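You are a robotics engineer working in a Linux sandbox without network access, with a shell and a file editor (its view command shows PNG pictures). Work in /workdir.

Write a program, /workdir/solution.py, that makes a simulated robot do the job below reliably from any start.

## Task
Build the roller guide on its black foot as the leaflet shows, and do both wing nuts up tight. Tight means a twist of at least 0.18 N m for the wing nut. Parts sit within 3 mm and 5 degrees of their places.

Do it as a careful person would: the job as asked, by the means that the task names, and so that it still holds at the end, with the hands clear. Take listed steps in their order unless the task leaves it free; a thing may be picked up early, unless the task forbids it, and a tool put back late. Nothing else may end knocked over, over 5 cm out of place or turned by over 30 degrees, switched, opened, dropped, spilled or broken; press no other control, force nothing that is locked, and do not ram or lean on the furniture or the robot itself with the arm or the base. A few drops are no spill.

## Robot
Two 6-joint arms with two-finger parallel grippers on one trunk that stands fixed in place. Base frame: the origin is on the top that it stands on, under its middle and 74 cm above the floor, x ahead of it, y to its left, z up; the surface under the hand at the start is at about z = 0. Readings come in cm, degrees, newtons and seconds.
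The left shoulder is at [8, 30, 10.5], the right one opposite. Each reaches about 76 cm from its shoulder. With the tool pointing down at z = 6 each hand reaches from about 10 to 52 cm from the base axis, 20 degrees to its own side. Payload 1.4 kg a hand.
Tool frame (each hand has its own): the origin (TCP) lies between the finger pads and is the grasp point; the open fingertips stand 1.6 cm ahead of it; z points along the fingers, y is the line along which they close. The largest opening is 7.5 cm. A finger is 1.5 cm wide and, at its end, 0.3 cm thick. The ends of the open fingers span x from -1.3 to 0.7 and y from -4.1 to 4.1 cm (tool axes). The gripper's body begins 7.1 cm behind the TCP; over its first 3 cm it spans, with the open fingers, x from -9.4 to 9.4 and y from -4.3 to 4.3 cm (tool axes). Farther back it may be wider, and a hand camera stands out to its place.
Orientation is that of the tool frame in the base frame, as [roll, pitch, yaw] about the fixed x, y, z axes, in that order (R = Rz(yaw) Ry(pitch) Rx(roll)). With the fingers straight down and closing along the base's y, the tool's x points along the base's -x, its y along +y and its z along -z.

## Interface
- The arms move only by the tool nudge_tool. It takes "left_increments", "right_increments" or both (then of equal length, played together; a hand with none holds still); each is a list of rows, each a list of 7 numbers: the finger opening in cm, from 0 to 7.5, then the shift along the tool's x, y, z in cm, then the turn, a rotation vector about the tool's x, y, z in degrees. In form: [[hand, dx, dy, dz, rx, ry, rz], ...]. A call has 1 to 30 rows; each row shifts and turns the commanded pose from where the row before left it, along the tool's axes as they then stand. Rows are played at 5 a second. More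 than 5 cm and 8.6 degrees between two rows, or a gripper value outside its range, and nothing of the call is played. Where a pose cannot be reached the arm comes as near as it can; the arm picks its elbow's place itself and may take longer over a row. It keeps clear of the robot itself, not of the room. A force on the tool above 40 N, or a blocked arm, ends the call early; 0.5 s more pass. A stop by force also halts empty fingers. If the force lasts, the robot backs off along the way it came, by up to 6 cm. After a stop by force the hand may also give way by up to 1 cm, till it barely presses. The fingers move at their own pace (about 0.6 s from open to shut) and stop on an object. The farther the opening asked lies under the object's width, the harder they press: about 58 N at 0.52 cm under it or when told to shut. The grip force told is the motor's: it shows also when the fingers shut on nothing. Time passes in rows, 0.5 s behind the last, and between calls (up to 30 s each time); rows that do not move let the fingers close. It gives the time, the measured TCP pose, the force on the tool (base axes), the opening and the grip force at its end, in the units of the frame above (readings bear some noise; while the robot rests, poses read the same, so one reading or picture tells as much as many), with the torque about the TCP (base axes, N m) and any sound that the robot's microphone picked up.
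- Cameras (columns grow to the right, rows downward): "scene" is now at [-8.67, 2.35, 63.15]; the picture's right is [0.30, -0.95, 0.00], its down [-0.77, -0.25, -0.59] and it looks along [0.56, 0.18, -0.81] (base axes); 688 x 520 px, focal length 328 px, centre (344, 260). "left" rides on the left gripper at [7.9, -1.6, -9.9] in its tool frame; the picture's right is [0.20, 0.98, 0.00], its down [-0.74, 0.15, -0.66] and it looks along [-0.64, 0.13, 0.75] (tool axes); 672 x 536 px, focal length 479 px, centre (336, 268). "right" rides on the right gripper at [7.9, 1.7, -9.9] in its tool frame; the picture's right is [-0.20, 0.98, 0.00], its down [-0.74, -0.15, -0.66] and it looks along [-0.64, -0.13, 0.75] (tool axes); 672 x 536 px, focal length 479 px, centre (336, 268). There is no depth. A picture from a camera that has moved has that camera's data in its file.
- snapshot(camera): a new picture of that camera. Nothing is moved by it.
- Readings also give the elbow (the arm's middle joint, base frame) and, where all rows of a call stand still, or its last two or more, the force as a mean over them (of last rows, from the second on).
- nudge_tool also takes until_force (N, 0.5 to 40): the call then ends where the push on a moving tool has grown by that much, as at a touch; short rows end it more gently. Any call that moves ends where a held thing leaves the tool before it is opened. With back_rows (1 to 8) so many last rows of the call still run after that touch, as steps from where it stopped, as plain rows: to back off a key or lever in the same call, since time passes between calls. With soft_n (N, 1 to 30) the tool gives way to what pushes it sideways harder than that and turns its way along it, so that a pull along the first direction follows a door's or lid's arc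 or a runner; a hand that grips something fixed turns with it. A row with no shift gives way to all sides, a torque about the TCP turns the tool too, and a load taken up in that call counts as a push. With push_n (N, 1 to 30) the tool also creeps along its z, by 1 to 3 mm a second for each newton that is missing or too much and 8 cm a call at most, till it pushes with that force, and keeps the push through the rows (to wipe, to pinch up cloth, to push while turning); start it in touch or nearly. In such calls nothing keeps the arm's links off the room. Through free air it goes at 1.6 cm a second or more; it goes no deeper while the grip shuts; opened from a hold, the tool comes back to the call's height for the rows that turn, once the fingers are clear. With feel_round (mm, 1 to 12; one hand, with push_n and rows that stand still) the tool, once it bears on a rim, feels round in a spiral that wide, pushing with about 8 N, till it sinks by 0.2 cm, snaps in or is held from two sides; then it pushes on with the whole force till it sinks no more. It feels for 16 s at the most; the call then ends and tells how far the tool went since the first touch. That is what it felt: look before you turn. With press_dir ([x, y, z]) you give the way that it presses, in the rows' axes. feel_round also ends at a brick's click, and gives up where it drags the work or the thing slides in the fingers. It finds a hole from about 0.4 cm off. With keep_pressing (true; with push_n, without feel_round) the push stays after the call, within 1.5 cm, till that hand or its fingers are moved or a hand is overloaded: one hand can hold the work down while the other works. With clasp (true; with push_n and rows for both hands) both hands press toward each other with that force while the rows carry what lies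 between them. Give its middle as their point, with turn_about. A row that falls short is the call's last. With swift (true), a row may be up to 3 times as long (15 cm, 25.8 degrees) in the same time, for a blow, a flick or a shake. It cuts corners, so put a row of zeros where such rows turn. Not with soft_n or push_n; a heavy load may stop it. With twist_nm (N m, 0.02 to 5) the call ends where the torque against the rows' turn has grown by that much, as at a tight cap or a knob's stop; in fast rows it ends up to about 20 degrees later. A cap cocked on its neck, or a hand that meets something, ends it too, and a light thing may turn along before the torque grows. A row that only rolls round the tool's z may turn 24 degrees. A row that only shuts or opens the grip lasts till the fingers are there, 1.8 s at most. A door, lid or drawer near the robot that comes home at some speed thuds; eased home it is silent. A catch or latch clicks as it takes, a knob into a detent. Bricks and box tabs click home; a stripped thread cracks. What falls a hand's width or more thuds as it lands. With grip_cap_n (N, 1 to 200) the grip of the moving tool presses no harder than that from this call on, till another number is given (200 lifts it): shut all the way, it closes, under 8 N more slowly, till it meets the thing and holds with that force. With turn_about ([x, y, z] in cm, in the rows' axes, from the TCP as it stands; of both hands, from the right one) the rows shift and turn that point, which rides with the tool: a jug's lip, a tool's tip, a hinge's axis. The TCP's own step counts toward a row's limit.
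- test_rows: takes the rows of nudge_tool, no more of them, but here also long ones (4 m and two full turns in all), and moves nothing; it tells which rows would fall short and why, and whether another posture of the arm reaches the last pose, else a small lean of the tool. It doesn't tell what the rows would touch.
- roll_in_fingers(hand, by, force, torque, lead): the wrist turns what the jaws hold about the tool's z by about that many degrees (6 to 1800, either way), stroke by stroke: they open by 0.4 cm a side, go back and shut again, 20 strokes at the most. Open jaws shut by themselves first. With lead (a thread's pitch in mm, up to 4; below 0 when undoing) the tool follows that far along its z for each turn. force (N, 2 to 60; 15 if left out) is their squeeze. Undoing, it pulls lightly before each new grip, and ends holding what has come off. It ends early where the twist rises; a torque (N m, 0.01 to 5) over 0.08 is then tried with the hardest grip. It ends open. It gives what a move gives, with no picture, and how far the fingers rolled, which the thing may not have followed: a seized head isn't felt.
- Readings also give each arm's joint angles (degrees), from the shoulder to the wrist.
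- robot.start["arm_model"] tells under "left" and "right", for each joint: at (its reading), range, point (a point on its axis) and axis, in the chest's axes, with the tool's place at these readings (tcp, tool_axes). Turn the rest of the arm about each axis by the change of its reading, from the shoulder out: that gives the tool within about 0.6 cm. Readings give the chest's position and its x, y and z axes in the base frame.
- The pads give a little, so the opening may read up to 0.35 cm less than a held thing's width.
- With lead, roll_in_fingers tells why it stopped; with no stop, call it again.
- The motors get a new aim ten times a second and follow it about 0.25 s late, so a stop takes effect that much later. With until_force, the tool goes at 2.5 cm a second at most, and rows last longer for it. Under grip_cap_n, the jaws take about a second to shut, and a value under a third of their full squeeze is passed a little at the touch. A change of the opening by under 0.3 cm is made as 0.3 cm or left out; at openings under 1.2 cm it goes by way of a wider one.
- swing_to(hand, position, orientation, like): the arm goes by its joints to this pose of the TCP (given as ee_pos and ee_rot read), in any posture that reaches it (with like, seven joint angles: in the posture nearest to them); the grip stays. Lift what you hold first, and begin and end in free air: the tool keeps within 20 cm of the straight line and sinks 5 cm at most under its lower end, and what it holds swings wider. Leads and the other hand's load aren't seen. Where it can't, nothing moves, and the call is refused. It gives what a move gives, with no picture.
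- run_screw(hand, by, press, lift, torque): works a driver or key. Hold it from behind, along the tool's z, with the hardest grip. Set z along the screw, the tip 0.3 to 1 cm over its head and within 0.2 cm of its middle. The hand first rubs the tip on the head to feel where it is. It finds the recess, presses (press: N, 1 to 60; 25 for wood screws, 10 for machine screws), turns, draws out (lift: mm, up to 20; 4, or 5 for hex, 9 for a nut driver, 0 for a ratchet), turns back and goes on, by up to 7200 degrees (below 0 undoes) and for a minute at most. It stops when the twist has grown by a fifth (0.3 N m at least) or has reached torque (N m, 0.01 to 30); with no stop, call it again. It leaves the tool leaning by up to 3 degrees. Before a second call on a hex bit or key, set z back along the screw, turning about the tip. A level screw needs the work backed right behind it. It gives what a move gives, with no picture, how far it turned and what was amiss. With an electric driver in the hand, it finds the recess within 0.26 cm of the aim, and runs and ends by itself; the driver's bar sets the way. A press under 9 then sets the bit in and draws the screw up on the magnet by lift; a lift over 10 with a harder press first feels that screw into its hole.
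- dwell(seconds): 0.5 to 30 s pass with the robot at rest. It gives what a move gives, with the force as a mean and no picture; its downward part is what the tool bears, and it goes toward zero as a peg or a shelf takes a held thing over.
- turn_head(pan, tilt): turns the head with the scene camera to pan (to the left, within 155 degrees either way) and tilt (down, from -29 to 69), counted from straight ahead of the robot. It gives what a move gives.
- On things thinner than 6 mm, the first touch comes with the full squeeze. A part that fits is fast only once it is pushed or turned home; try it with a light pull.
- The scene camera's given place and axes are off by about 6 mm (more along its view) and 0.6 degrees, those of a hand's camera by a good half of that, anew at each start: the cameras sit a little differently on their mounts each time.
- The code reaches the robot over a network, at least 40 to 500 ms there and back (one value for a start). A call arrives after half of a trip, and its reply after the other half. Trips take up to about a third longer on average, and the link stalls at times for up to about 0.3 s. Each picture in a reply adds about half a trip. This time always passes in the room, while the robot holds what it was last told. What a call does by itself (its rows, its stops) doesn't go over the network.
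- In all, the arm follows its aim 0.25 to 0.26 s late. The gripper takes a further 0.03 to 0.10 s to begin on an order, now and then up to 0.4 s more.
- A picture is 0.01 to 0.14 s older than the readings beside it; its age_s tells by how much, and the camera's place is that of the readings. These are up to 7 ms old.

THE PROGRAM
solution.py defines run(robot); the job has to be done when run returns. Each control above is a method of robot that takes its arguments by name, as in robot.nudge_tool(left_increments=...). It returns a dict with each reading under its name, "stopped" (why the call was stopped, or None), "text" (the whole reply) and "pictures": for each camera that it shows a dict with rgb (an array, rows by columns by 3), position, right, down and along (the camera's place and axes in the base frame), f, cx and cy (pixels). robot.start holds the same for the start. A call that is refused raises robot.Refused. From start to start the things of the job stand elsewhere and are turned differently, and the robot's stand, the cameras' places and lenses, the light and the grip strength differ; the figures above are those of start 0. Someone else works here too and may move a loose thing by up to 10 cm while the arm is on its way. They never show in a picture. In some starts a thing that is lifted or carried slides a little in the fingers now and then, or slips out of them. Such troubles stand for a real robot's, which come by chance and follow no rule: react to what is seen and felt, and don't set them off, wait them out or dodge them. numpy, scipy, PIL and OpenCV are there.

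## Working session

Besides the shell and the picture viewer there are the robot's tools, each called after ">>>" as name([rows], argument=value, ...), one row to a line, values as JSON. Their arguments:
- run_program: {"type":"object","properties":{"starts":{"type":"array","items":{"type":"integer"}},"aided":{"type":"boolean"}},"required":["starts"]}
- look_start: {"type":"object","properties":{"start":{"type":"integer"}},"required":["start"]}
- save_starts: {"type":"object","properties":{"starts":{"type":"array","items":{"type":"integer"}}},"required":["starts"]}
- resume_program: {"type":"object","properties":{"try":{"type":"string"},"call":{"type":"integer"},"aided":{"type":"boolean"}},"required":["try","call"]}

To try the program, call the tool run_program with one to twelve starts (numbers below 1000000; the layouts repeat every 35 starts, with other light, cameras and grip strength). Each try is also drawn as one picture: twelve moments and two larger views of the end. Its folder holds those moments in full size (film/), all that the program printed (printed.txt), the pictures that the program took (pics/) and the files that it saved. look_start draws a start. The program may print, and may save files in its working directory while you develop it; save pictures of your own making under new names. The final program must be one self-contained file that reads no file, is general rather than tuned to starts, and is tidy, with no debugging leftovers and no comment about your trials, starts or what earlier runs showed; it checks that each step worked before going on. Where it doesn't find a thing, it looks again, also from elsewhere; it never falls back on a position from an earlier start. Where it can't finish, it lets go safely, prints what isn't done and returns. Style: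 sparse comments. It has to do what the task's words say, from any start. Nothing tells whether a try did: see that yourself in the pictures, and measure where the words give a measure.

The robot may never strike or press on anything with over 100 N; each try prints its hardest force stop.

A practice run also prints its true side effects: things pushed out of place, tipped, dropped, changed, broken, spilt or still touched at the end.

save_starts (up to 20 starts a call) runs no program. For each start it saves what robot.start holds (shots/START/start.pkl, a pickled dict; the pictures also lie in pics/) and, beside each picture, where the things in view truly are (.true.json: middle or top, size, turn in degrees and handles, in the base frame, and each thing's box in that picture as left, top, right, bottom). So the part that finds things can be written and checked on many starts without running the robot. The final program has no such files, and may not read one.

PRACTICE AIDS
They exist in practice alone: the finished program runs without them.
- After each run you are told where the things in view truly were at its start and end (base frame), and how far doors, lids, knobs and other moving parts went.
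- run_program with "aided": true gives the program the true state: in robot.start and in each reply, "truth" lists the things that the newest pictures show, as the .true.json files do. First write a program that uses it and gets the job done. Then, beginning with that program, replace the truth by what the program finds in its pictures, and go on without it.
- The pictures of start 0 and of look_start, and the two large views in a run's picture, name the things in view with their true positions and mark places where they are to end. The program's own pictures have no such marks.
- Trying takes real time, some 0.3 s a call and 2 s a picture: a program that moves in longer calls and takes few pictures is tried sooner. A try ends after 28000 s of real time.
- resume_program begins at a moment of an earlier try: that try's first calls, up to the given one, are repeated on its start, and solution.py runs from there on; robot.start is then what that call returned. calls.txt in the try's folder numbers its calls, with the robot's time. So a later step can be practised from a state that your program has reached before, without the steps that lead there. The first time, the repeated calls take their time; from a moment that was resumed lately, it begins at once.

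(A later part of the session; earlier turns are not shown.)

```bash
cd /workdir; cat dev/src/g_space.py dev/src/i_plan.py dev/src/f_view.py
```

```text
# ---------------------------------------------------------------- room to move

HAND = [box((-10.0, 1.2), (-5.2, 5.2), (-12.5, -6.7)), rod(3.6, -20, -9, -4.45, sides=12)]
CAMERA = Solid(list(itertools.product((-1.9, 1.9), (-1.9, 1.9), (-3.0, 0.4))))
STALK = box((0, 7.9), (-2.8, 2.8), (-13.5, -10.0))
ARM_BASE = [box((-3.8, 3.8), (-10, 10), (0, 0.5)), rod(4, 0, 10.5, sides=12)]
POLE = [rod(5.5, 0, 0.8, sides=12), Solid(circle(3.3, 0, sides=12), circle(3.3, 50, -16, sides=12))]
TRUNK = POLE[0].skin(1.5)
COLUMN = np.vstack([solid.skin(1.5) for solid in ARM_BASE + [rod(4.5, 10, 40, sides=12)]])
BACKDROP = np.vstack([Solid(leaflet(0), [(18, y, 0) for y in (-21.4, 21.4)]).skin(1.2),
                      np.mgrid[17:18, -80:81:3, 0:52:3].reshape(3, -1).T])
PAD = np.array([0.05, 0, 1.2])
SNUG = 0.8
# The robot keeps balls on the hand (x, y, z, radius) off capsules on itself (two ends, radius).
GUARD_BALLS = np.array([(x, side * y, z, radius) for side in (-1, 1) for x, y, z, radius in (
    (-0.1, 3.8, 0.5, 1.8), (0.2, 5.6, -5.1, 1.8), (-3.6, 2.3, -4.8, 4.9), (-8.2, 5.3, -6.2, 2.3))]
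    + [(-2.6, 0, -10, 5.3), (-4.6, 0, -8.4, 6.2), (-4.4, 0, -18.4, 4.8)])
GUARD_POLE = [((3, 0, 2.8), (-12.7, 0, 39.3), 1.3), ((-0.6, 0, 0), (-0.6, 0, -1), 5.5)]
GUARD_BASE = [((-0.2, 0, -6.4), (-0.2, 0, 4.3), 4.9), ((0.4, -7.6, -3.4), (0.4, 7.6, -3.4), 3.2)]
GUARD_UPPER_ARM = [((-0.7, 0, -1.4), (-0.1, 0, 1.5), 3.6), ((-0.1, 0, 1.5), (-4.2, 0, 25.7), 3.7)]


def finger_corners(opening):
    return np.vstack([solid.corners + side * opening / 2 * Y for side in FINGERS for solid in FINGERS[side]]
                     + [(0, side * opening / 2, 1.6) for side in FINGERS])


def hand_corners(arm, opening):
    return np.vstack([finger_corners(opening), apply(arm.nominal_mount, CAMERA.corners)]
                     + [solid.corners for solid in HAND])


def limbs(arm, q):
    """Middles of balls, 5 cm in radius, that cover the upper arm and then the forearm and wrist."""
    chain = arm.chain(q)
    shoulder, elbow, wrist, knuckle = (T[..., None, :3, 3] for T in chain[1:5])
    shares = np.linspace(0, 1, 7)[:, None]
    return np.concatenate([shoulder + shares * (elbow - shoulder), elbow + shares * (wrist - elbow), knuckle,
                           apply(chain[4], -6 * X[None])], -2)


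def arm_clouds(arm, q, opening):
    """Clouds of points whose hulls cover an arm from its base plate to its finger tips."""
    tool, balls = arm.true(q), limbs(arm, q)
    ball = 5 * unit(np.array(list(itertools.product((-1, 0, 1), repeat=3))))
    hand = [solid.corners + side * opening / 2 * Y for side in FINGERS for solid in FINGERS[side]]
    hand += [solid.corners for solid in HAND + [STALK]] + [apply(arm.nominal_mount, CAMERA.corners)]
    return ([solid.corners + arm.base * (1, 1, 0) for solid in ARM_BASE] + [apply(tool, points) for points in hand]
            + [np.vstack([a + ball, b + ball]) for a, b in zip(balls, balls[1:])])


def self_gap(arm, q):
    """For each posture, how far the arm is from where the robot would stop it as too near to itself."""
    def nearest(points, radii, capsules):
        gaps = []
        for a, b, radius in capsules:
            span, off = np.subtract(b, a), points - a
            gaps.append(norm(off - np.clip(off @ span / (span @ span), 0, 1)[..., None] * span) - radius - radii)
        return np.min(gaps, (0, -1))

    chain, camera = arm.chain(q), arm.nominal_mount[:3, 3] * (1.1, 1.2, 1.08)
    balls = np.concatenate([apply(chain[6], np.vstack([GUARD_BALLS[:, :3], camera])),
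                            apply(chain[4], np.array([(-7.7, 0, 1.9)]))], -2)
    radii = np.r_[GUARD_BALLS[:, 3], 2.2, 3.3]
    return np.min([nearest(balls, radii, GUARD_POLE), nearest(limbs(arm, q)[..., 7:14, :], 4.5, GUARD_POLE),
                   nearest(balls - arm.base, radii, GUARD_BASE), nearest(balls - arm.base * (1, -1, 1), radii, GUARD_BASE),
                   nearest(apply(inverse(chain[1]), balls), radii, GUARD_UPPER_ARM)], 0) - arm.shyness


def hand_distance(arm, points, opening):
    """Distance from the hand to points in the tool's frame; the fingers may come nearer than the rest."""
    mirrored = points.copy()
    mirrored[..., 1] = np.abs(points[..., 1]) - opening / 2
    return np.min([solid.distance(mirrored) + 0.65 for solid in FINGERS[1]]
                  + [solid.distance(points) for solid in HAND + [STALK]]
                  + [CAMERA.distance(apply(inverse(arm.nominal_mount), points))], 0)


def clearance(arm, q, opening, obstacles):
    """For each posture, the least gap between the arm and the table, itself or the obstacles' points."""
    tools, balls, corners = arm.true(q), limbs(arm, q)[:, 4:], hand_corners(arm, opening)
    gaps = np.min([apply(tools, corners[corners[:, 2] < -4])[..., 2].min(1), balls[..., 2].min(1) - 6,
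                   self_gap(arm, q)], 0)
    tall = KDTree(obstacles[obstacles[:, 2] > 4])
    for k, tool in enumerate(tools):
        points = apply(inverse(tool), obstacles)
        points = points[norm(points - (-2, 0, -9)) < 17]
        gaps[k] = hand_distance(arm, points, opening).min(initial=gaps[k])
        gaps[k] = min(gaps[k], tall.query(balls[k])[0].min() - 5)
    return gaps


def route(arm, start, goal, opening, obstacles, height=8.0):
    """A joint path to a posture that rises over all that stands on the table."""
    t = np.linspace(0, 1, 41)[1:, None]
    across = np.clip((t - 0.15) / 0.7, 0, 1)
    bump = np.sin(np.pi / 2 * np.clip(np.minimum(t, 1 - t) / 0.25, 0, 1))
    straight = start + (goal - start) * across ** 2 * (3 - 2 * across)
    corners = hand_corners(arm, opening)
    if arm.load:
        corners = np.vstack([corners, apply(arm.load.local(), arm.load.shape.corners)])
    ends = np.array([start, goal])
    places, room = arm.true(ends)[:, :2, 3], clearance(arm, ends, opening, obstacles)
    best, best_margin = straight, -np.inf
    detours = itertools.product((0, 4, 8, 13, 20, 30, 45), (0, 20, 45))
    for lift, fold in sorted(detours, key=lambda detour: detour[0] + 1.2 * detour[1]):
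        path = straight + bump * DEG * np.array([0, -lift - 0.8 * fold, fold, -0.5 * fold, 0, 0])
        path = path.clip(np.minimum(arm.low + DEG, ends.min(0)), np.maximum(arm.high - DEG, ends.max(0)))
        tools = arm.true(path)
        away = norm(tools[:, None, :2, 3] - places)
        wrists = apply(inverse(arm.chain(path)[0]) @ arm.chain(path)[4], np.zeros((1, 3)))[..., 0]
        margin = (apply(tools, corners)[..., 2].min(1) - np.minimum(height, 2.5 * away.min(1))).min()
        margin -= 99 * (wrists.min() < 5)
        if margin > best_margin:
            wanted = np.minimum(1.5, (room - 0.3 + 0.2 * away).min(1))
            margin = min(margin, (clearance(arm, path[::2], opening, obstacles) - wanted[::2]).min())
        if margin > best_margin:
            best, best_margin = path, margin
        if margin >= 0:
            break
    return best, best_margin


# ---------------------------------------------------------------- choosing grasps

# A seat's heights: the top of its pin, the narrow mouth, where the part is let go and where it rests.
Seat = namedtuple("Seat", "kind x top mouth release rest")
SEATS = ([Seat("axle", x, FOOT_TOP, FOOT_TOP, 0.45, 0.4) for x in SOCKETS]
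         + [Seat("washer", x, 5.8, 5.8, 4.4, 1.6) for x in SOCKETS]
         + [Seat("bush", x, 5.8, 5.8, 4.0, 1.9) for x in SOCKETS]
         + [Seat("roller", x, 5.8, 4.7, 3.4, 1.9) for x in SOCKETS]
         + [Seat("spacer", x, STUD_TOP, STUD_TOP, 5.0, 1.6) for x in STUDS]
         + [Seat("rail", 0.0, STUD_TOP, STUD_TOP, 4.8, 4.8)]
         + [Seat("nut", x, STUD_TOP, STUD_TOP, 6.1, 6.0) for x in STUDS])
# For each part: how high on it the pads lie, how much higher for a leaning hand, and its width there.
GRIPS = {"axle": (3.7, 1.0, 0.8), "washer": (-0.2, 0, 2.4), "bush": (1.3, 0.9, 1.4), "roller": (1.0, 0.9, 3.2),
         "spacer": (1.6, 1.0, 1.3), "rail": (0.9, 0, 3.0), "nut": (0.55, 0, 1.3)}
OVER_PINS, NUT_OPENING = 7.6, 5.0
PRESS, TWIST = 20.0, 0.55
SPINS = np.arange(0, 360, 15) * DEG
TILTS = np.r_[-65:45:5, 45:66:2.5] * DEG
STROKE_TILTS = np.array([0, 6, -6, 12, -12]) * DEG
Transfer = namedtuple("Transfer", "cost arm flip grasp width opening goal relay")
Stroke = namedtuple("Stroke", "ease tilt low high")


def upright(pose):
    return lean(pose) < 45 * DEG


def flips(kind, pose):
    """The frames in which a part looks alike; a lying tube can be stood on either end."""
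    if kind not in ROUND or upright(pose):
        return [np.eye(4)]
    return [np.eye(4), frame(SHAPES[kind].corners[:, 2].max() * Z) @ hinge(0, np.pi)]


def at_rest(kind, pose):
    """The pose in which a part settles that is let go just over the table."""
    rest, axis = (np.eye(4), 0) if upright(pose) else (postures(kind)[-1][0], 2)
    settled = hinge(2, np.arctan2(*pose[1::-1, axis]) - np.arctan2(*rest[1::-1, axis])) @ rest
    middle = SHAPES[kind].middle[None]
    return frame((apply(pose, middle) - apply(settled, middle))[0] * (1, 1, 0)) @ settled


def flat_washer(kind, pose):
    """Whether a part is so thin and lies so that the finger tips must touch what it lies on."""
    return kind == "washer" and pose[2, 3] < FOOT_TOP + 0.05


def grasps(kind, pose, tilt, along):
    """Tool poses in a part's frame that pinch it with level jaws and tilted fingers; and the width."""
    height, higher, width = GRIPS[kind]
    spins = SPINS if kind in ROUND else np.array([0, np.pi])
    if not upright(pose):
        spins = np.arctan2(-pose[2:3, 1], -pose[2:3, 0]) + np.pi * (tilt > 0)
        tilt += np.pi / 2 - np.pi * (tilt > 0)
        if kind == "nut":
            height, width = 1.3, 3.2
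    height += higher * np.clip(abs(tilt) / (15 * DEG) - 2.3, 0, 1.1)
    tools = pose @ frame((along, 0, height)) @ pointing(spins, tilt) @ frame(-PAD)
    floor = apply(pose, SHAPES[kind].corners)[:, 2].min() + 0.13
    if kind == "washer":
        floor = floor - 0.15 if flat_washer(kind, pose) else 0
    lift = (floor - apply(tools, finger_corners(width))[..., 2].min(1)).clip(0)
    return inverse(pose) @ raised(tools, lift)[lift < 0.7], width


def above(tools, height):
    """Tool poses higher up, and drawn back the more, the more they lean."""
    return frame(height * (Z - 0.25 * tools[..., :3, 2] * (1, 1, 0))) @ tools


def awkwardness(arm, q):
    """A cost for postures that twist the wrist or lie near the end of a joint's range."""
    room = arm.room(q)
    costs = (q[..., 4] / (60 * DEG)) ** 2 + (q[..., 5] / (120 * DEG)) ** 2 + (2 - room / (6 * DEG)).clip(0) ** 2
    return np.where(room > 2.5 * DEG, costs, np.inf)


def cheapest(arm, stages, opening, obstacles, doubt=0.0, bound=np.inf):
    """Of several ways, each a row of tool poses from low to high, the index and cost of the best.

    Doubt shuffles them.
    """
    best = None
    if stages.size:
        q = arm.reach(stages)
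        costs = awkwardness(arm, q).max(1) + doubt * np.random.default_rng(int(100 * doubt)).random(len(q))
        for k in np.argsort(costs):
            if costs[k] >= bound:
                break
            space = clearance(arm, q[k], opening, obstacles).min()
            cost = costs[k] + 1.5 * max(2.2 - space, 0) ** 2 + 10 * max(SNUG - space, 0)
            if space > -0.3 and cost < bound and (self_gap(arm, q[k]).min() > 1.5 or arm.permits(q[k, -1], q[k, 0])):
                best, bound = k, cost
    return best, bound


def seat_poses(foot, seat):
    """The poses in which a part may be let go at its seat."""
    return foot @ standing(seat.x, 0, seat.release) @ hinge(2, SPINS[::12] if seat.kind == "rail" else SPINS)


def putting(goals, grasp):
    """For each goal, the tool's poses at it, part way up and clear of the pins."""
    heights = np.outer(np.maximum(OVER_PINS - goals[:, 2, 3], 2.5), (0, 0.4, 1))
    return raised((goals @ grasp)[:, None], heights)


def turning(arm, foot, x, height, yaws, tilt):
    """The postures that hold a nut at a height on a stud, with the hand at some yaws."""
    place = apply(foot, np.array([(x, 0, height + GRIPS["nut"][0])]))[0]
    return arm.reach(frame(place) @ pointing(yaws, tilt) @ frame(-PAD))


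def plan_stroke(arm, foot, x, obstacles, tilts, least):
    """The tilt with which a hand can give the nut on a stud half a turn, and its least and greatest yaw."""
    stud = apply(foot, x * X[None])[0] - arm.base
    bearing = np.arctan2(stud[1], stud[0])
    yaws, best = bearing + np.arange(-130, 131, 5) * DEG, None
    for tilt in tilts if norm(stud[:2]) < 48 else ():
        q, higher = (turning(arm, foot, x, height, yaws, tilt) for height in (6.2, 7.4))
        ease = np.minimum(arm.room(q), arm.room(higher)) / (8 * DEG)
        free = ease > 0
        space = np.minimum(clearance(arm, q[free], NUT_OPENING, obstacles),
                           self_gap(arm, q + arm.pushing(q, PAD, -PRESS * Z))[free])
        ease[free] = np.minimum(ease[free], 0.4 + 2 * (space - SNUG))
        windows = np.lib.stride_tricks.sliding_window_view(ease, 38).min(1).clip(max=0.8)
        k = np.argmax(windows - 0.02 * np.abs(yaws[:len(windows)] + np.pi / 2 - bearing))
        if windows[k] > (best.ease + 0.1 if best else least):
            spare = np.argmin(np.r_[ease[k:], 0] > min(least, 0.3)) - 1
            best = Stroke(windows[k], tilt, yaws[k], yaws[k + spare])
        if best and best.ease > 0.7:
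            break
    return best


def best_transfer(arms, kind, pose, goals, obstacles, doubt=0.0, bound=np.inf):
    """The best way to take a part from a pose to one of its goals, or None.

    Each arm comes with the cost of putting it to work and the tilts that it may use.
    """
    def slant(tilt):
        return abs(tilt) if upright(pose) == upright(goals[0]) else max(abs(tilt), np.pi / 2 - abs(tilt))

    best = None
    options = [(switch + (slant(tilt) / (40 * DEG)) ** 2 + abs(along) / 2 + 2 * (play < 1), arm, tilt, along, play)
               for arm, switch, tilts in arms for tilt in tilts if slant(tilt) < 66 * DEG for play in (1.6, 0.8)
               for along in ((0, 2, -2) if kind == "rail" else (0,))]
    options.sort(key=lambda option: option[0])
    for (cost, arm, tilt, along, play), flip in itertools.product(options, flips(kind, pose)):
        if cost >= bound:
            break
        holds, width = grasps(kind, pose @ flip, tilt, along)
        tools = pose @ flip @ holds
        k, taking = cheapest(arm, np.stack([tools, above(tools, 2), above(tools, 5)], 1), width + play,
                             obstacles[arm], doubt, bound - cost)
        if k is not None:
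            j, giving = cheapest(arm, putting(goals, holds[k]), width + 1.4, obstacles[arm], 0, bound - cost - taking)
            if j is not None:
                bound = cost + taking + giving
                best = Transfer(bound, arm, flip, holds[k], width, width + play, goals[j], False)
    return best


# ---------------------------------------------------------------- seeing

TINTS = {"foot": "black", "axle": "grey", "washer": "gold", "bush": "orange", "roller": "orange",
         "spacer": "grey", "rail": "grey", "nut": "grey", "stand": "blue", "board": "blue", "tray": "blue",
         "jaws": "black", "leaflet": "grey"}
GUESSED, SURE = 0.01, 3.0
PLATE = box((-9.6, 1.0), (-6.8, 6.8), (-9.3, -6.6))


class View(Picture):
    """A hand camera's picture, with the arm's posture."""

    def __init__(self, reply, arm):
        super().__init__(reply["pictures"][arm.name])
        self.arm, self.q, self.opening = arm, arm.q, arm.opening

    def camera(self, state=None):
        return self.arm.true(self.q, state) @ self.arm.camera_mount(state)

    def relative(self, body):
        """The body's pose in the camera's frame, as a function of the state."""
        if body.holder is self.arm:
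            return lambda state: inverse(self.arm.camera_mount(state)) @ body.local(state)
        return lambda state: inverse(self.camera(state)) @ body.pose(state)

    def jaw(self, side, state=None):
        return inverse(self.arm.camera_mount(state)) @ frame(side * self.opening / 2 * Y)

    def gripper(self):
        """The gripper's solids, each with the camera's pose in its frame."""
        return [(PLATE, self.arm.camera_mount())] + [(solid, inverse(self.jaw(side)))
                                                     for side in FINGERS for solid in FINGERS[side]]

    def screens(self, body, bodies):
        """The solids that may hide a body."""
        if body.kind == "jaws":
            return []
        screens, state = self.gripper(), self.arm.belief.mean
        middle = apply(self.relative(body)(state), body.shape.middle[None])[0]
        to_camera = inverse(self.camera())
        for other in bodies:
            if other is not body and other.trust > GUESSED:
                pose = self.relative(other)(state) if other.holder is self.arm else to_camera @ other.pose()
                centre = apply(pose, other.shape.middle[None])[0]
                nearest = middle * np.clip(centre @ middle / (middle @ middle), 0, 1)
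                if norm(centre - nearest) < body.shape.radius + other.shape.radius:
                    screens += [(solid, inverse(pose)) for solid in other.shape.solids]
        return screens

    def measure(self, body, bodies, drift=np.zeros(6)):
        """The best fit of a body around its expected pose, from which it may have drifted."""
        expected, cov = body.belief.spread(self.relative(body))
        cov = cov + body.noise(drift)
        screens = self.screens(body, bodies)
        outline = Outline(self, body.shape, expected, [])
        guesses = [expected]
        if outline.length > 30:
            J = outline.offsets(expected @ small(1e-4 * np.eye(6))).T / 1e-4
            if np.average(((J @ cov) * J).sum(1), weights=outline.weights) > 2.0 ** 2:
                guesses += self.candidates(body, expected, cov)
        fits = [Fit(self, body.shape, expected, cov, screens, guess, self.tint(TINTS[body.kind])) for guess in guesses]
        return max(fits, key=lambda fit: fit.score * min(1, fit.length / 150) - 0.004 * fit.surprise ** 2)

    def candidates(self, body, expected, cov):
        rng, tint = np.random.default_rng(0), self.tint(TINTS[body.kind])
        yaws, count = [0.0], 4000
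        if cov[5, 5] > (25 * DEG) ** 2:
            yaws, count = np.arange(-90, 90, 15) * DEG, 1500
            narrow = np.diag([1, 1, 1, 1, 1, 6 * DEG / np.sqrt(cov[5, 5])])
            cov = narrow @ cov @ narrow
        found = []
        for yaw in yaws:
            back = np.kron(np.eye(2), turn(-yaw * Z))
            found += search(self, body.shape, expected @ hinge(2, yaw), back @ cov @ back.T, tint, rng, count)
        return [pose for _, pose in sorted(found, key=lambda entry: -entry[0])[:4]]
```

```bash
cd /workdir; cat dev/src/h_spot.py dev/src/j_bench.py
```

```text
# ---------------------------------------------------------------- finding things

HOLDERS = ("stand", "board", "tray")
ROUND = ("axle", "washer", "bush", "roller", "spacer")
NESTS = {"stand": ("axle", [(x, 0, 0.4) for x in STAND_HOLES]),
         "board": ("washer", [(x, -3, 1.7) for x in BOARD_PEGS]),
         "tray": ("spacer", [(x, 0, 0.8) for x in TRAY_PEGS])}
DECKS = {"foot": FOOT_TOP, "stand": 2.2, "board": 0.8, "tray": 0.8}
Sighting = namedtuple("Sighting", "merit kind pose")


def postures(kind):
    """The ways a thing can rest, each as (pose, the yaws worth trying)."""
    radius, _, length = SHAPES[kind].corners.max(0)
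    lying = frame((-length / 2, 0, radius)) @ hinge(1, np.pi / 2)
    half = np.arange(0, 180, 12) * DEG
    if kind == "nut":
        return [(np.eye(4), half), (frame((0, 0.85, 0.68)) @ hinge(0, 100 * DEG), np.r_[half, half + np.pi])]
    if kind == "axle":
        return [(lying, half)]
    if kind in ROUND:
        return [(np.eye(4), np.zeros(1))] + [(lying, half)] * (kind != "washer")
    return [(np.eye(4), np.arange(0, 180, 6) * DEG)]


def clouds(kind, pose):
    return [apply(pose, solid.corners) for solid in SHAPES[kind].solids]


def over(thing, pose, point):
    """Whether a point lies above the foot or a holder."""
    return np.all(np.abs(apply(inverse(pose), point[None])[0, :2]) < SHAPES[thing].corners.max(0)[:2])


def find_leaflet(picture):
    """The likeliest pose of the leaflet in a scene picture, and its merit."""
    red, blue, light = np.moveaxis(picture.colour - picture.wood, -1, 0)
    woody = ((np.abs(red) < 0.06) & (np.abs(blue) < 0.06) & (light > -0.5)).astype(np.float32)
    edges = (np.hypot(*(norm(slope) for slope in picture.slopes)) > 5 * picture.faint).astype(np.float32)
    printed = np.minimum(cv2.GaussianBlur(edges, (0, 0), 2.5) / 0.4, 1) * (1 - woody)

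    def on_sheet(across, heights):
        return np.array([(0.58 * z, y, z) for y in across for z in heights])

    across, heights = np.linspace(-19, 19, 9), np.linspace(2, 24.5, 7)
    cues = ((on_sheet(across, heights), printed, 2), (on_sheet((-24.5, 24.5), heights), printed, -1),
            (on_sheet(across, [0.9]), woody, -1), (on_sheet(across, [0]) - 1.5 * X, woody, 1))
    tries = np.mgrid[20:90:2.5, -60:61:3, -70:71:7].reshape(3, -1).T
    for step in (1, 0.3, 0):
        poses = inverse(picture.pose) @ frame(tries * (1, 1, 0)) @ hinge(2, tries[:, 2] * DEG)
        merits = sum(weight * sample(image, picture.project(apply(poses, points))).mean(1)
                     for points, image, weight in cues)
        best = tries[merits.argmax()]
        tries = best + step * np.mgrid[-3:3:9j, -3:3:9j, -7:7:9j].reshape(3, -1).T
    return merits.max(), standing(*best[:2], 0, best[2] * DEG)


def locate_leaflet(pictures):
    """The leaflet's pose from the picture that shows it best, drawn to its edges."""
    (_, pose), picture = max(((find_leaflet(picture), picture) for picture in pictures), key=lambda entry: entry[0][0])
    shape, cov = SHAPES["leaflet"], np.diag(slack(2.5, 0.3, 1.0, 4) ** 2)
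    expected = inverse(picture.pose) @ pose
    guesses = search(picture, shape, expected, cov, np.ones(picture.size[::-1], np.float32), np.random.default_rng(0))
    fit = max((Fit(picture, shape, expected, cov, [], guess) for _, guess in guesses + [(0, expected)]),
              key=lambda fit: fit.score)
    pose = picture.pose @ fit.pose if fit.score > 0.5 else pose
    return standing(*pose[:2, 3], 0, heading(pose))


def swollen(mask, cells):
    disc = cv2.getStructuringElement(cv2.MORPH_ELLIPSE, (2 * cells + 1,) * 2)
    return cv2.dilate(mask.astype(np.uint8), disc) > 0


class TopView:
    """A picture laid onto the table's plane, in which things are spotted by their silhouettes."""

    CELL = 0.15

    def __init__(self, picture, camera, low, high, screens=()):
        self.eye, self.low = camera[:3, 3], np.asarray(low, float)
        cells = np.dstack(np.meshgrid(*(np.arange(a, b, self.CELL) for a, b in zip(low, high)), [0.0]))
        seen = apply(inverse(camera), cells)
        pixels = picture.project(seen)
        self.shown = picture.inside(pixels, 0) & (seen[..., 2] > 2)
        for solid, to_solid in screens:
            self.shown[self.shown] = ~solid.hides(apply(to_solid, seen[self.shown]), to_solid[:3, 3], 0.25)
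        colour = sample(picture.colour - picture.wood.astype(np.float32), pixels)
        change = colour
        for scale in ((0.08, 0.08, 0.5), (0.05, 0.06, 0.2)):
            woody = (norm(change / scale) < 1) & self.shown
            weight = woody[..., None].astype(np.float32)
            sums = cv2.blur(np.dstack([colour * weight, weight]), (45, 45))
            change = colour - sums[..., :3] / (sums[..., 3:] + 0.02)
        red, blue, light = np.moveaxis(change, -1, 0)
        self.odd = (norm(change / (0.06, 0.07, 0.22)) > 1) | ~self.shown
        self.blue = blue - red > 0.48
        self.orange = (red > 0.15) & (red > -0.55 * blue)
        self.gold = (blue < -0.14) & ~self.orange
        self.black = (light < -0.55) & (blue > 0.05) & ~swollen(self.blue, 2)
        self.grey = self.odd & ~swollen(self.blue | self.orange | self.gold, 2)
        self.white = self.odd & (light > -0.05) & ~self.gold
        self.ground, self.dim = ~self.odd | self.blue, light < -0.8

    def cells(self, points):
        reach = self.eye[2] / np.maximum(self.eye[2] - points[..., 2:], 3)
        return ((self.eye + (points - self.eye) * reach)[..., :2] - self.low) / self.CELL

    def paint(self, canvas, clouds, corner=0, grow=0):
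        """Draw the silhouettes of clouds of points."""
        for points in clouds:
            hull = cv2.convexHull((16 * (self.cells(points) - corner)).astype(np.int32))
            cv2.fillConvexPoly(canvas, hull, 1, shift=4)
            if grow:
                cv2.polylines(canvas, [hull], True, 1, int(2 * grow / self.CELL), shift=4)
        return canvas

    def silhouette(self, clouds, grow=0):
        return self.paint(np.zeros(self.shown.shape, np.uint8), clouds, grow=grow) > 0

    def hide(self, clouds, grow):
        self.shown &= ~self.silhouette(clouds, grow)

    def place(self, cell, height):
        """The point at a height that is seen in front of a cell."""
        return self.eye + (np.r_[self.low + self.CELL * cell, 0] - self.eye) * (1 - height / self.eye[2])

    def matches(self, kind, mask, cell, scope, decks):
        """For each way a thing may rest near a cell, how much of a mask it explains, and the sighting."""
        shape = SHAPES[kind]
        rim = int(max(0.6, 0.25 * shape.radius) / self.CELL)
        for rest, yaws in postures(kind):
            middle = apply(rest, shape.middle[None])[0, 2]
            deck = max([DECKS[thing] for thing, pose in decks
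                        if over(thing, pose, self.place(cell, DECKS[thing] + middle))], default=0)
            spot = frame(self.place(cell, deck + middle) - middle * Z)
            half = int(norm(self.cells(apply(spot @ rest, shape.corners)) - cell).max() * 1.15) + rim
            size = (2 * (half + scope) + 1,) * 2
            shown, filled = (cv2.getRectSubPix(np.pad(image, 1).view(np.uint8), size, (cell + 1).tolist(), None, cv2.CV_32F)
                             for image in (self.shown, mask & self.shown))
            for yaw in yaws:
                pose = spot @ hinge(2, yaw) @ rest
                stamp = self.paint(np.zeros((2 * half + 1,) * 2, np.float32), clouds(kind, pose), cell - half)
                hits, area, near = (cv2.matchTemplate(image, pattern, cv2.TM_CCORR) for image, pattern in
                                    ((filled, stamp), (shown, stamp), (filled, np.float32(swollen(stamp, rim)))))
                merits = hits / (np.maximum(area, 0.5 * area + 0.4 * stamp.sum()) + near - hits)
                _, merit, _, best = cv2.minMaxLoc(merits)
                shift = self.place(cell + best - scope, deck + middle) - self.place(cell, deck + middle)
                merit -= 0.07 * (lean(rest) > 1)
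                yield merit ** 2 * hits[best[::-1]], Sighting(merit, kind, frame(shift) @ pose)

    def spot(self, kinds, seeds, mask, areas, least, decks=()):
        """Things that fill the mask around those blobs of seeds whose area lies in a range."""
        _, labels, stats, _ = cv2.connectedComponentsWithStats((seeds & self.shown).view(np.uint8))
        sizes = stats[:, 4] * self.CELL ** 2
        found = []
        for label in np.flatnonzero((sizes > areas[0]) & (sizes < areas[1])):
            blob = (labels == label) & seeds
            around = swollen(blob, 11) & ~swollen(blob, 5)
            if self.ground[around].mean() < 0.55 or blob[[0, -1]].any() or blob[:, [0, -1]].any():
                continue
            while (blob & self.shown).sum() * self.CELL ** 2 > areas[0]:
                cells = np.argwhere(blob & self.shown)[:, ::-1]
                cell, scope = cells.mean(0).round(), int(0.3 * np.ptp(cells, axis=0).max()) + 8
                matches = [match for kind in kinds for match in self.matches(kind, mask, cell, scope, decks)]
                _, best = max(matches, key=lambda match: match[0])
                covered = self.silhouette(clouds(best.kind, best.pose), 0.45)
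                if best.merit < least or not (covered & blob & self.shown).any():
                    break
                found.append(best)
                blob &= ~covered
                if best.kind not in DECKS:
                    self.shown &= ~covered
        return found

    def big_things(self):
        """The foot and the holders."""
        laden = swollen(self.blue | self.gold | self.orange, 2)
        found = self.spot(["foot"], self.black, self.odd & ~self.blue, (30, 400), 0.6)
        found += self.spot(HOLDERS, self.blue, laden, (20, 500), 0.5)
        for k, (merit, kind, pose) in enumerate(found):
            if kind == "board":
                pose = max(pose, pose @ hinge(2, np.pi), key=lambda T: self.gold[self.silhouette(
                    [apply(T @ frame(nest), SHAPES["washer"].corners) for nest in NESTS[kind][1]])].sum())
                found[k] = Sighting(merit, kind, pose)
        return found

    def parts(self, decks, close=False):
        """The parts on the table and on the decks, each given as (kind, pose). Steel on a deck shows only from close."""
        found = []
        for thing, pose in decks:
            if thing == "foot" and close:
                cells = self.silhouette(clouds(thing, pose), 0.3)
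                self.ground |= cells
                self.grey &= ~(cells & swollen(self.dim, 1))
                self.hide(clouds(thing, pose)[1:] + [apply(pose, circle(0.75, FOOT_TOP, x)) for x in SOCKETS], 0.15)
            kind, nests = NESTS.get(thing, (None, ()))
            for nest in nests:
                cloud = clouds(kind, pose @ frame(nest))
                cells = self.silhouette(cloud) & self.shown
                filling = self.gold if kind == "washer" else self.odd & ~self.blue
                merit = filling[cells].sum() / (cells.sum() + 20)
                if merit > (0.3 if thing == "tray" else 0.15):
                    found.append(Sighting(merit, kind, pose @ frame(nest)))
                    self.hide(cloud, 0.45)
        turned = ~swollen(~swollen(self.orange | self.white, 4), 3)
        found += self.spot(["roller", "bush"], self.orange, turned, (0.8, 40), 0.4, decks)
        found += self.spot(["washer"], self.gold, self.gold, (2, 20), 0.45, decks)
        for thing, pose in decks if not close else ():
            self.hide(clouds(thing, pose), 0.75)
        found += self.spot(["rail"], self.grey, self.grey, (20, 150), 0.55)
        return found + self.spot(["spacer", "nut", "axle"], self.grey, self.grey, (1.1, 25), 0.45, decks)
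# ---------------------------------------------------------------- the bench

HEAD_SWEEPS = ([(45, 55), (0, 55), (-45, 55)], [(25, 48), (-20, 48), (70, 62), (-75, 66)])
GOOD = {"nut": 0.5, "leaflet": 0.5}
NUDGE, SHOVE = slack(0.25, 0.01, 0.1, 2), slack(1.2, 0.01, 0.1, 8)


def good(body, fit):
    return fit.score > GOOD.get(body.kind, 0.6)


def vague(kind, pose, error):
    """The uncertainty of a thing that is known by its silhouette."""
    return slack(error, yaw=30 if kind == "nut" else 12 if not upright(pose) else 0 if kind in ROUND else 5)


def merged(sightings):
    """One sighting for each group that shows the same thing, with the merits added up."""
    groups = []
    for sighting in sorted(sightings, key=lambda s: -s.merit):
        reach = 5.0 if sighting.kind in DECKS else 2.4
        group = next((g for g in groups if TINTS[g[0].kind] == TINTS[sighting.kind]
                      and norm(centre(g[0]) - centre(sighting)) < reach), None)
        group.append(sighting) if group else groups.append([sighting])
    for group in groups:
        parties = ([s for s in group if s.kind == leader.kind and upright(s.pose) == upright(leader.pose)]
                   for leader in group)
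        party = max(parties, key=lambda members: sum(s.merit ** 3 for s in members))
        shift = np.mean([centre(s) for s in party], 0) - centre(party[0])
        yield Sighting(sum(s.merit for s in party), party[0].kind, frame(shift * (1, 1, 0)) @ party[0].pose)


def centre(sighting):
    return apply(sighting.pose, SHAPES[sighting.kind].middle[None])[0]


class Bench:
    """The things on the table as far as they are known, and the ways of looking at them."""

    def __init__(self, robot):
        self.robot, self.belief = robot, Belief()
        self.arms = [Arm(robot, name, self.belief) for name in ("left", "right")]
        self.bodies, self.built, self.calibrated = [], [], []
        self.foot = self.leaflet = None
        self.surveys = 0
        for arm in self.arms:
            jaws = self.add("jaws", np.eye(4), slack(0.02, 0.02, 0.1, 0.1), arm)
            view = View(robot.start, arm)
            fit = view.measure(jaws, [])
            if fit.score > 0.3:
                self.belief.update(view.relative(jaws), fit)
            self.forget(jaws)

    def add(self, kind, pose, sigmas, holder=None, trust=0.0):
        self.bodies.append(Body(self.belief, kind, pose, sigmas, holder, trust))
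        return self.bodies[-1]

    def forget(self, body):
        for child in [other for other in self.bodies if other.holder is body]:
            self.forget(child)
        if body in self.bodies:
            self.bodies.remove(body)
            self.belief.spare.append(body.part)

    def loose(self):
        """The holders and the parts that are neither built in nor held."""
        kept = [self.foot, self.leaflet] + self.built + [arm.load for arm in self.arms]
        return [body for body in self.bodies if body not in kept]

    def obstacles(self, mover, *ignored):
        """Points on the things and on the other arm; with no mover, on all of the robot's stand."""
        points = [apply(body.pose(), BACKDROP if body is self.leaflet else body.shape.skin)
                  for body in self.bodies if body not in ignored and body.holder not in self.arms]
        points += [COLUMN + arm.base * (1, 1, 0) for arm in self.arms if arm is not mover]
        return np.vstack(points + [TRUNK] * (mover is None))

    # ------------------------------------------------------------ moving

    def travel(self, arm, goal, grip=None):
        """Go to a posture, over the things on the table."""
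        opening, obstacles = max(arm.opening, grip or 0), self.obstacles(arm)
        path, margin = route(arm, arm.q, goal, opening, obstacles)
        if margin < -0.3:
            ends = [np.r_[q[0], HIGH[1:]] for q in (arm.q, goal)]
            legs = [route(arm, a, b, opening, obstacles) for a, b in zip([arm.q] + ends, ends + [goal])]
            if min(leg[1] for leg in legs) > margin:
                path, margin = np.vstack([leg[0] for leg in legs]), min(leg[1] for leg in legs)
        if margin < -0.3:
            say('route margin', margin)
        self.move(arm, path, 3.5, grip=grip)

    def move(self, arm, path, pace, grip=None):
        if not arm.follow(path, pace, grip):
            raise Setback(f"the {arm.name} arm was stopped: {arm.stopped}")

    def rise(self, arm, height, pace=1.5):
        """Lift the hand, swerving where it cannot go straight up."""
        start = arm.pose()
        for back in (0, 0.25, -0.25, 0.6, -0.6, 1.2):
            way = height * (Z - back * unit((start[:3, 3] - arm.base) * (1, 1, 0)))
            path = arm.line(raised(start, min(height, 2.0)), frame(way) @ start)
            if (arm.room(path).min() > min(arm.room(arm.q), 2 * DEG) - DEG and path[:, 2].min() > 30 * DEG
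                    and self_gap(arm, path).min() > min(self_gap(arm, arm.q) - 0.2, 0.3)):
                break
        else:
            path = arm.lowered(arm.q, np.zeros((1, 3)), start[2, 3] + height)
        self.move(arm, path, pace)

    def park(self, arm):
        parked = PARKED * (np.sign(arm.base[1]), 1, 1, 1, 1, 1)
        if norm(arm.q - parked) > 10 * DEG:
            high = np.r_[arm.q[0], HIGH[1:]]
            rise = route(arm, arm.q, high, arm.opening, self.obstacles(arm))[0] if self.bodies else high
            self.move(arm, np.vstack([rise, np.r_[parked[0], HIGH[1:]], parked]), 4.0)

    # ------------------------------------------------------------ the scene camera

    def survey(self):
        """Find everything anew, with the arms out of the way."""
        for arm in self.arms:
            self.park(arm)
        pictures = []
        for pan, tilt in HEAD_SWEEPS[self.surveys % 2]:
            self.robot.turn_head(pan=pan, tilt=tilt)
            pictures.append(Picture(self.robot.snapshot(camera="scene")["pictures"]["scene"]))
        self.surveys += 1
        if not self.leaflet:
            self.leaflet = self.add("leaflet", locate_leaflet(pictures), slack(1.2, 0.05, 0.5, 2), trust=1)
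        for body in self.loose():
            self.forget(body)
        tops = [self.table_in(picture) for picture in pictures]
        bigs = [[s for s in top.big_things() if self.on_bench(centre(s))] for top in tops]
        decks = {s.kind: s for s in sorted(merged(sum(bigs, [])), key=lambda s: s.merit)}.values()
        for deck in decks:
            self.enter(deck._replace(merit=deck.merit / len(tops)), 1.1)
        if not self.foot:
            raise Lost("the foot was not seen")
        parts = []
        for top, own in zip(tops, bigs):
            own = dict(next((s for s in own if s.kind == deck.kind and norm(centre(s) - centre(deck)) < 4), deck)[1:]
                       for deck in decks)
            foot = nearest_twin(own.get("foot", self.foot.pose()), self.foot.pose())
            top.hide([cloud for body in self.built for cloud in clouds(body.kind, foot @ body.local())], 0.9)
            parts += [s for s in top.parts(own.items()) if self.on_bench(centre(s))]
        for part in sorted(merged(parts), key=lambda s: -s.merit):
            self.enter(part._replace(merit=part.merit / len(tops)), 1.1)
        say('survey', *['%s(%.0f,%.0f)%.1f' % (b.kind[:3], *b.middle()[:2], b.trust) for b in self.bodies])

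    def table_in(self, picture):
        top = TopView(picture, picture.pose, (-25, -70), (88, 85))
        for arm in self.arms:
            top.hide(arm_clouds(arm, arm.q, arm.opening), 1.2)
        top.hide([solid.corners for solid in POLE], 1.5)
        top.hide([apply(self.leaflet.pose(), np.array(leaflet(18)))], 1.0)
        return top

    def on_bench(self, place):
        behind = apply(inverse(self.leaflet.pose()), place[None])[0, 0]
        return -68 < behind < 16 and min(norm(place - arm.base) for arm in self.arms) < 75

    def enter(self, sighting, error):
        """Take a sighting into the list of things."""
        trust, kind, pose = sighting
        if kind == "foot":
            if not self.foot:
                far_end_first = pose if pose[:2, 0] @ (self.arms[0].base - pose[:3, 3])[:2] > 0 else pose @ hinge(2, np.pi)
                self.foot = self.add(kind, far_end_first, slack(error, yaw=4), trust=trust)
            elif not self.foot.trust or norm(centre(sighting) - self.foot.middle()) < 15:
                pose = nearest_twin(pose, self.foot.pose())
                if norm(gap(pose, self.foot.pose()) * (1, 1, 0, 0, 0, 12)) > 3.5:
                    self.foot.reset(pose, slack(1.6, yaw=6))
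            return
        for holder in self.bodies:
            nested, nests = NESTS.get(holder.kind, (None, ()))
            for nest in nests if nested == kind and upright(pose) else ():
                if norm(pose[:3, 3] - apply(holder.pose(), np.array([nest]))[0]) < 2.2 and abs(pose[2, 3] - nest[2]) < 0.1:
                    for twin in [b for b in self.bodies if b.holder is holder and norm(b.local()[:3, 3] - nest) < 1]:
                        self.forget(twin)
                    self.add(kind, frame(nest), slack(0.1, 0.02, 1.0 if kind == "axle" else 0.2), holder, trust)
                    return
        if trust < 0.35 and any(body.trust > trust and norm(apply(body.pose(), body.shape.skin) - centre(sighting)).min()
                                < 1.6 for body in self.loose() if body.kind not in DECKS or pose[2, 3] < 0.75):
            return
        body = self.add(kind, pose, vague(kind, pose, error), trust=trust)
        if kind in NESTS and sum(part.kind == NESTS[kind][0] for part in self.built) < len(NESTS[kind][1]):
            for nest in NESTS[kind][1]:
                self.enter(Sighting(GUESSED, NESTS[kind][0], body.pose() @ frame(nest)), error)

    # ------------------------------------------------------------ the hand cameras

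    def look(self, arm):
        return View(self.robot.snapshot(camera=arm.name), arm)

    def track(self, view, body, *drifts, wary=False):
        """Learn from a body in a picture; if it fits badly, allow that it has drifted. Gives the fit."""
        fit, drifted = view.measure(body, self.bodies), None
        for rank, drift in enumerate(drifts, 1):
            if fit.score < 0.78 or (wary and rank == 1):
                other = view.measure(body, self.bodies, drift)
                if other.score > max(fit.score + 0.07 * rank, 0.45) and other.length > 0.6 * fit.length:
                    fit, drifted = other, drift
        before = body.local()
        if fit.score > 0.45 and (body.trust >= SURE or good(body, fit)):
            if drifted is not None:
                body.loosen(drifted)
            self.belief.update(view.relative(body), fit)
            body.trust = SURE
        note(body, fit, before, drifted)
        return fit

    def look_round(self, view, part, radius=13.0):
        """Make sure of the things that stand near a part; the large ones come first."""
        place = part.middle()
        near = [body for body in self.loose() + [self.foot, self.leaflet] if body is not part and (
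            body is part.holder or norm(apply(body.pose(), body.shape.skin) - place).min() < radius)]
        doubtful = []
        for body in sorted(near, key=lambda body: (body is not part.holder, -body.shape.radius)):
            if body.kind in DECKS or body.trust < SURE:
                fit = self.track(view, body, *[NUDGE] * (body.kind in DECKS))
                if body.trust < SURE and fit.share > 0.7 and body.kind in GRIPS and not body.holder:
                    doubtful.append(body)
        return doubtful

    def sightings(self, view, place):
        """The loose parts that a hand camera sees around a place."""
        top = TopView(view, view.camera(), place[:2] - 17, place[:2] + 17, view.gripper())
        decks = [(body.kind, body.pose()) for body in self.bodies if body.kind in DECKS]
        top.hide([apply(self.leaflet.pose(), np.array(leaflet(18)))], 1.0)
        top.hide([solid.corners + arm.base * (1, 1, 0) for arm in self.arms for solid in ARM_BASE] + [POLE[0].corners], 1.0)
        top.hide([cloud for body in self.built for cloud in clouds(body.kind, body.pose())], 0.3)
        return [s for s in top.parts(decks, close=True) if self.on_bench(centre(s))]

    def spot(self, view, place):
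        """Enter the parts around a place, in exchange for those that were only vaguely known."""
        for sighting in self.sightings(view, place):
            twins = [body for body in self.loose() if TINTS[body.kind] == TINTS[sighting.kind]
                     and norm(body.middle() - centre(sighting)) < 2.8]
            if all(twin.trust < SURE for twin in twins):
                for twin in twins:
                    self.forget(twin)
                say('spotted', sighting.kind, centre(sighting), sighting.merit)
                self.enter(sighting._replace(merit=1 + sighting.merit), 0.7)

    def reconsider(self, view, part):
        """A part may stand otherwise than was thought, or on another level; keep what fits the picture best."""
        def rating(fit):
            return fit.score * min(1, fit.length / 120)

        best, place, eye = rating(view.measure(part, self.bodies, SHOVE)), part.middle(), view.camera()[:3, 3]
        if best > 0.88:
            return
        levels = {0} | {DECKS[body.kind] for body in self.bodies if body.kind in DECKS
                        and norm(apply(body.pose(), body.shape.skin) - place).min() < 4}
        poses = [part.pose()] + [standing(*place[:2])] * (not upright(part.pose()) and part.kind != "axle")
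        poses += [s.pose for s in self.sightings(view, place) if s.kind == part.kind and norm(centre(s) - place) < 3.5]
        others = [body for body in self.bodies if body is not part]
        for pose, level in itertools.product(poses, levels):
            middle = apply(pose, part.shape.middle[None])[0]
            rise = level - apply(pose, part.shape.corners)[:, 2].min()
            pose = frame((eye - middle) * rise / (eye - middle)[2]) @ pose
            rival = self.add(part.kind, pose, vague(part.kind, pose, 0.6))
            fit = view.measure(rival, others)
            self.forget(rival)
            say('   rival', level, upright(pose), '%.2f against %.2f' % (rating(fit), best))
            if rating(fit) > max(best + 0.04, 0.6):
                best = rating(fit)
                part.reset(pose, vague(part.kind, pose, 0.6))

    def viewpoints(self, arm, place, count):
        """Postures, unlike one another, from which the hand camera sees a place."""
        bearing = np.arctan2(*(place - arm.base)[1::-1])
        yaw, pitch, distance = np.array(list(itertools.product(
            (0, 45, -45, 80, -80), (10, 0, 25, 40, 55, -15, -30), (24, 20, 29, 36)))).T
        sight = unit(arm.nominal_mount[:3, 2] + 0.3 * Z + 0.1 * X)
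        q = arm.reach(frame(place) @ pointing(bearing + yaw * DEG, pitch * DEG)
                      @ frame(-arm.nominal_mount[:3, 3] - np.outer(distance, sight)))
        free = (arm.room(q) > 4 * DEG) & (apply(arm.true(q), hand_corners(arm, OPEN))[..., 2].min(1) > 8.5)
        space = np.zeros(len(q))
        space[free] = clearance(arm, q[free], OPEN, self.obstacles(arm))
        costs = np.abs(pitch) / 90 + (distance - 24).clip(0) / 12 + (pitch < 0) * 0.5 + 2 * (3.2 - space).clip(0)
        q, costs, chosen = q[space > 1.6], costs[space > 1.6], []
        for _ in range(min(count, len(q))):
            apart = np.min([norm(q - other) for other in chosen], 0) if chosen else -awkwardness(arm, q)
            chosen.append(q[np.argmax(apart - costs - 99 * (apart == 0) * bool(chosen))])
        for _ in range(len(chosen)):
            yield chosen.pop(int(np.argmin(norm(np.array(chosen) - arm.q)) if _ else 0))

    def make_way(self, arm):
        for other in self.arms:
            if other is not arm:
                self.park(other)

    def ready(self, arm, part):
        """Clear the way for an arm; at its first use, learn its errors by looking at a thing from all round."""
        self.make_way(arm)
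        if arm not in self.calibrated:
            mark = self.foot if norm(self.foot.middle() - arm.base) < 56 else part
            seen = 0
            for q in self.viewpoints(arm, mark.middle() * (1, 1, 0.5), 7):
                self.travel(arm, q, OPEN)
                view = self.look(arm)
                seen += good(mark, self.track(view, mark, SHOVE))
            if seen < 3:
                raise Lost(f"the {mark.kind} is not where it was seen")
            self.calibrated.append(arm)
```

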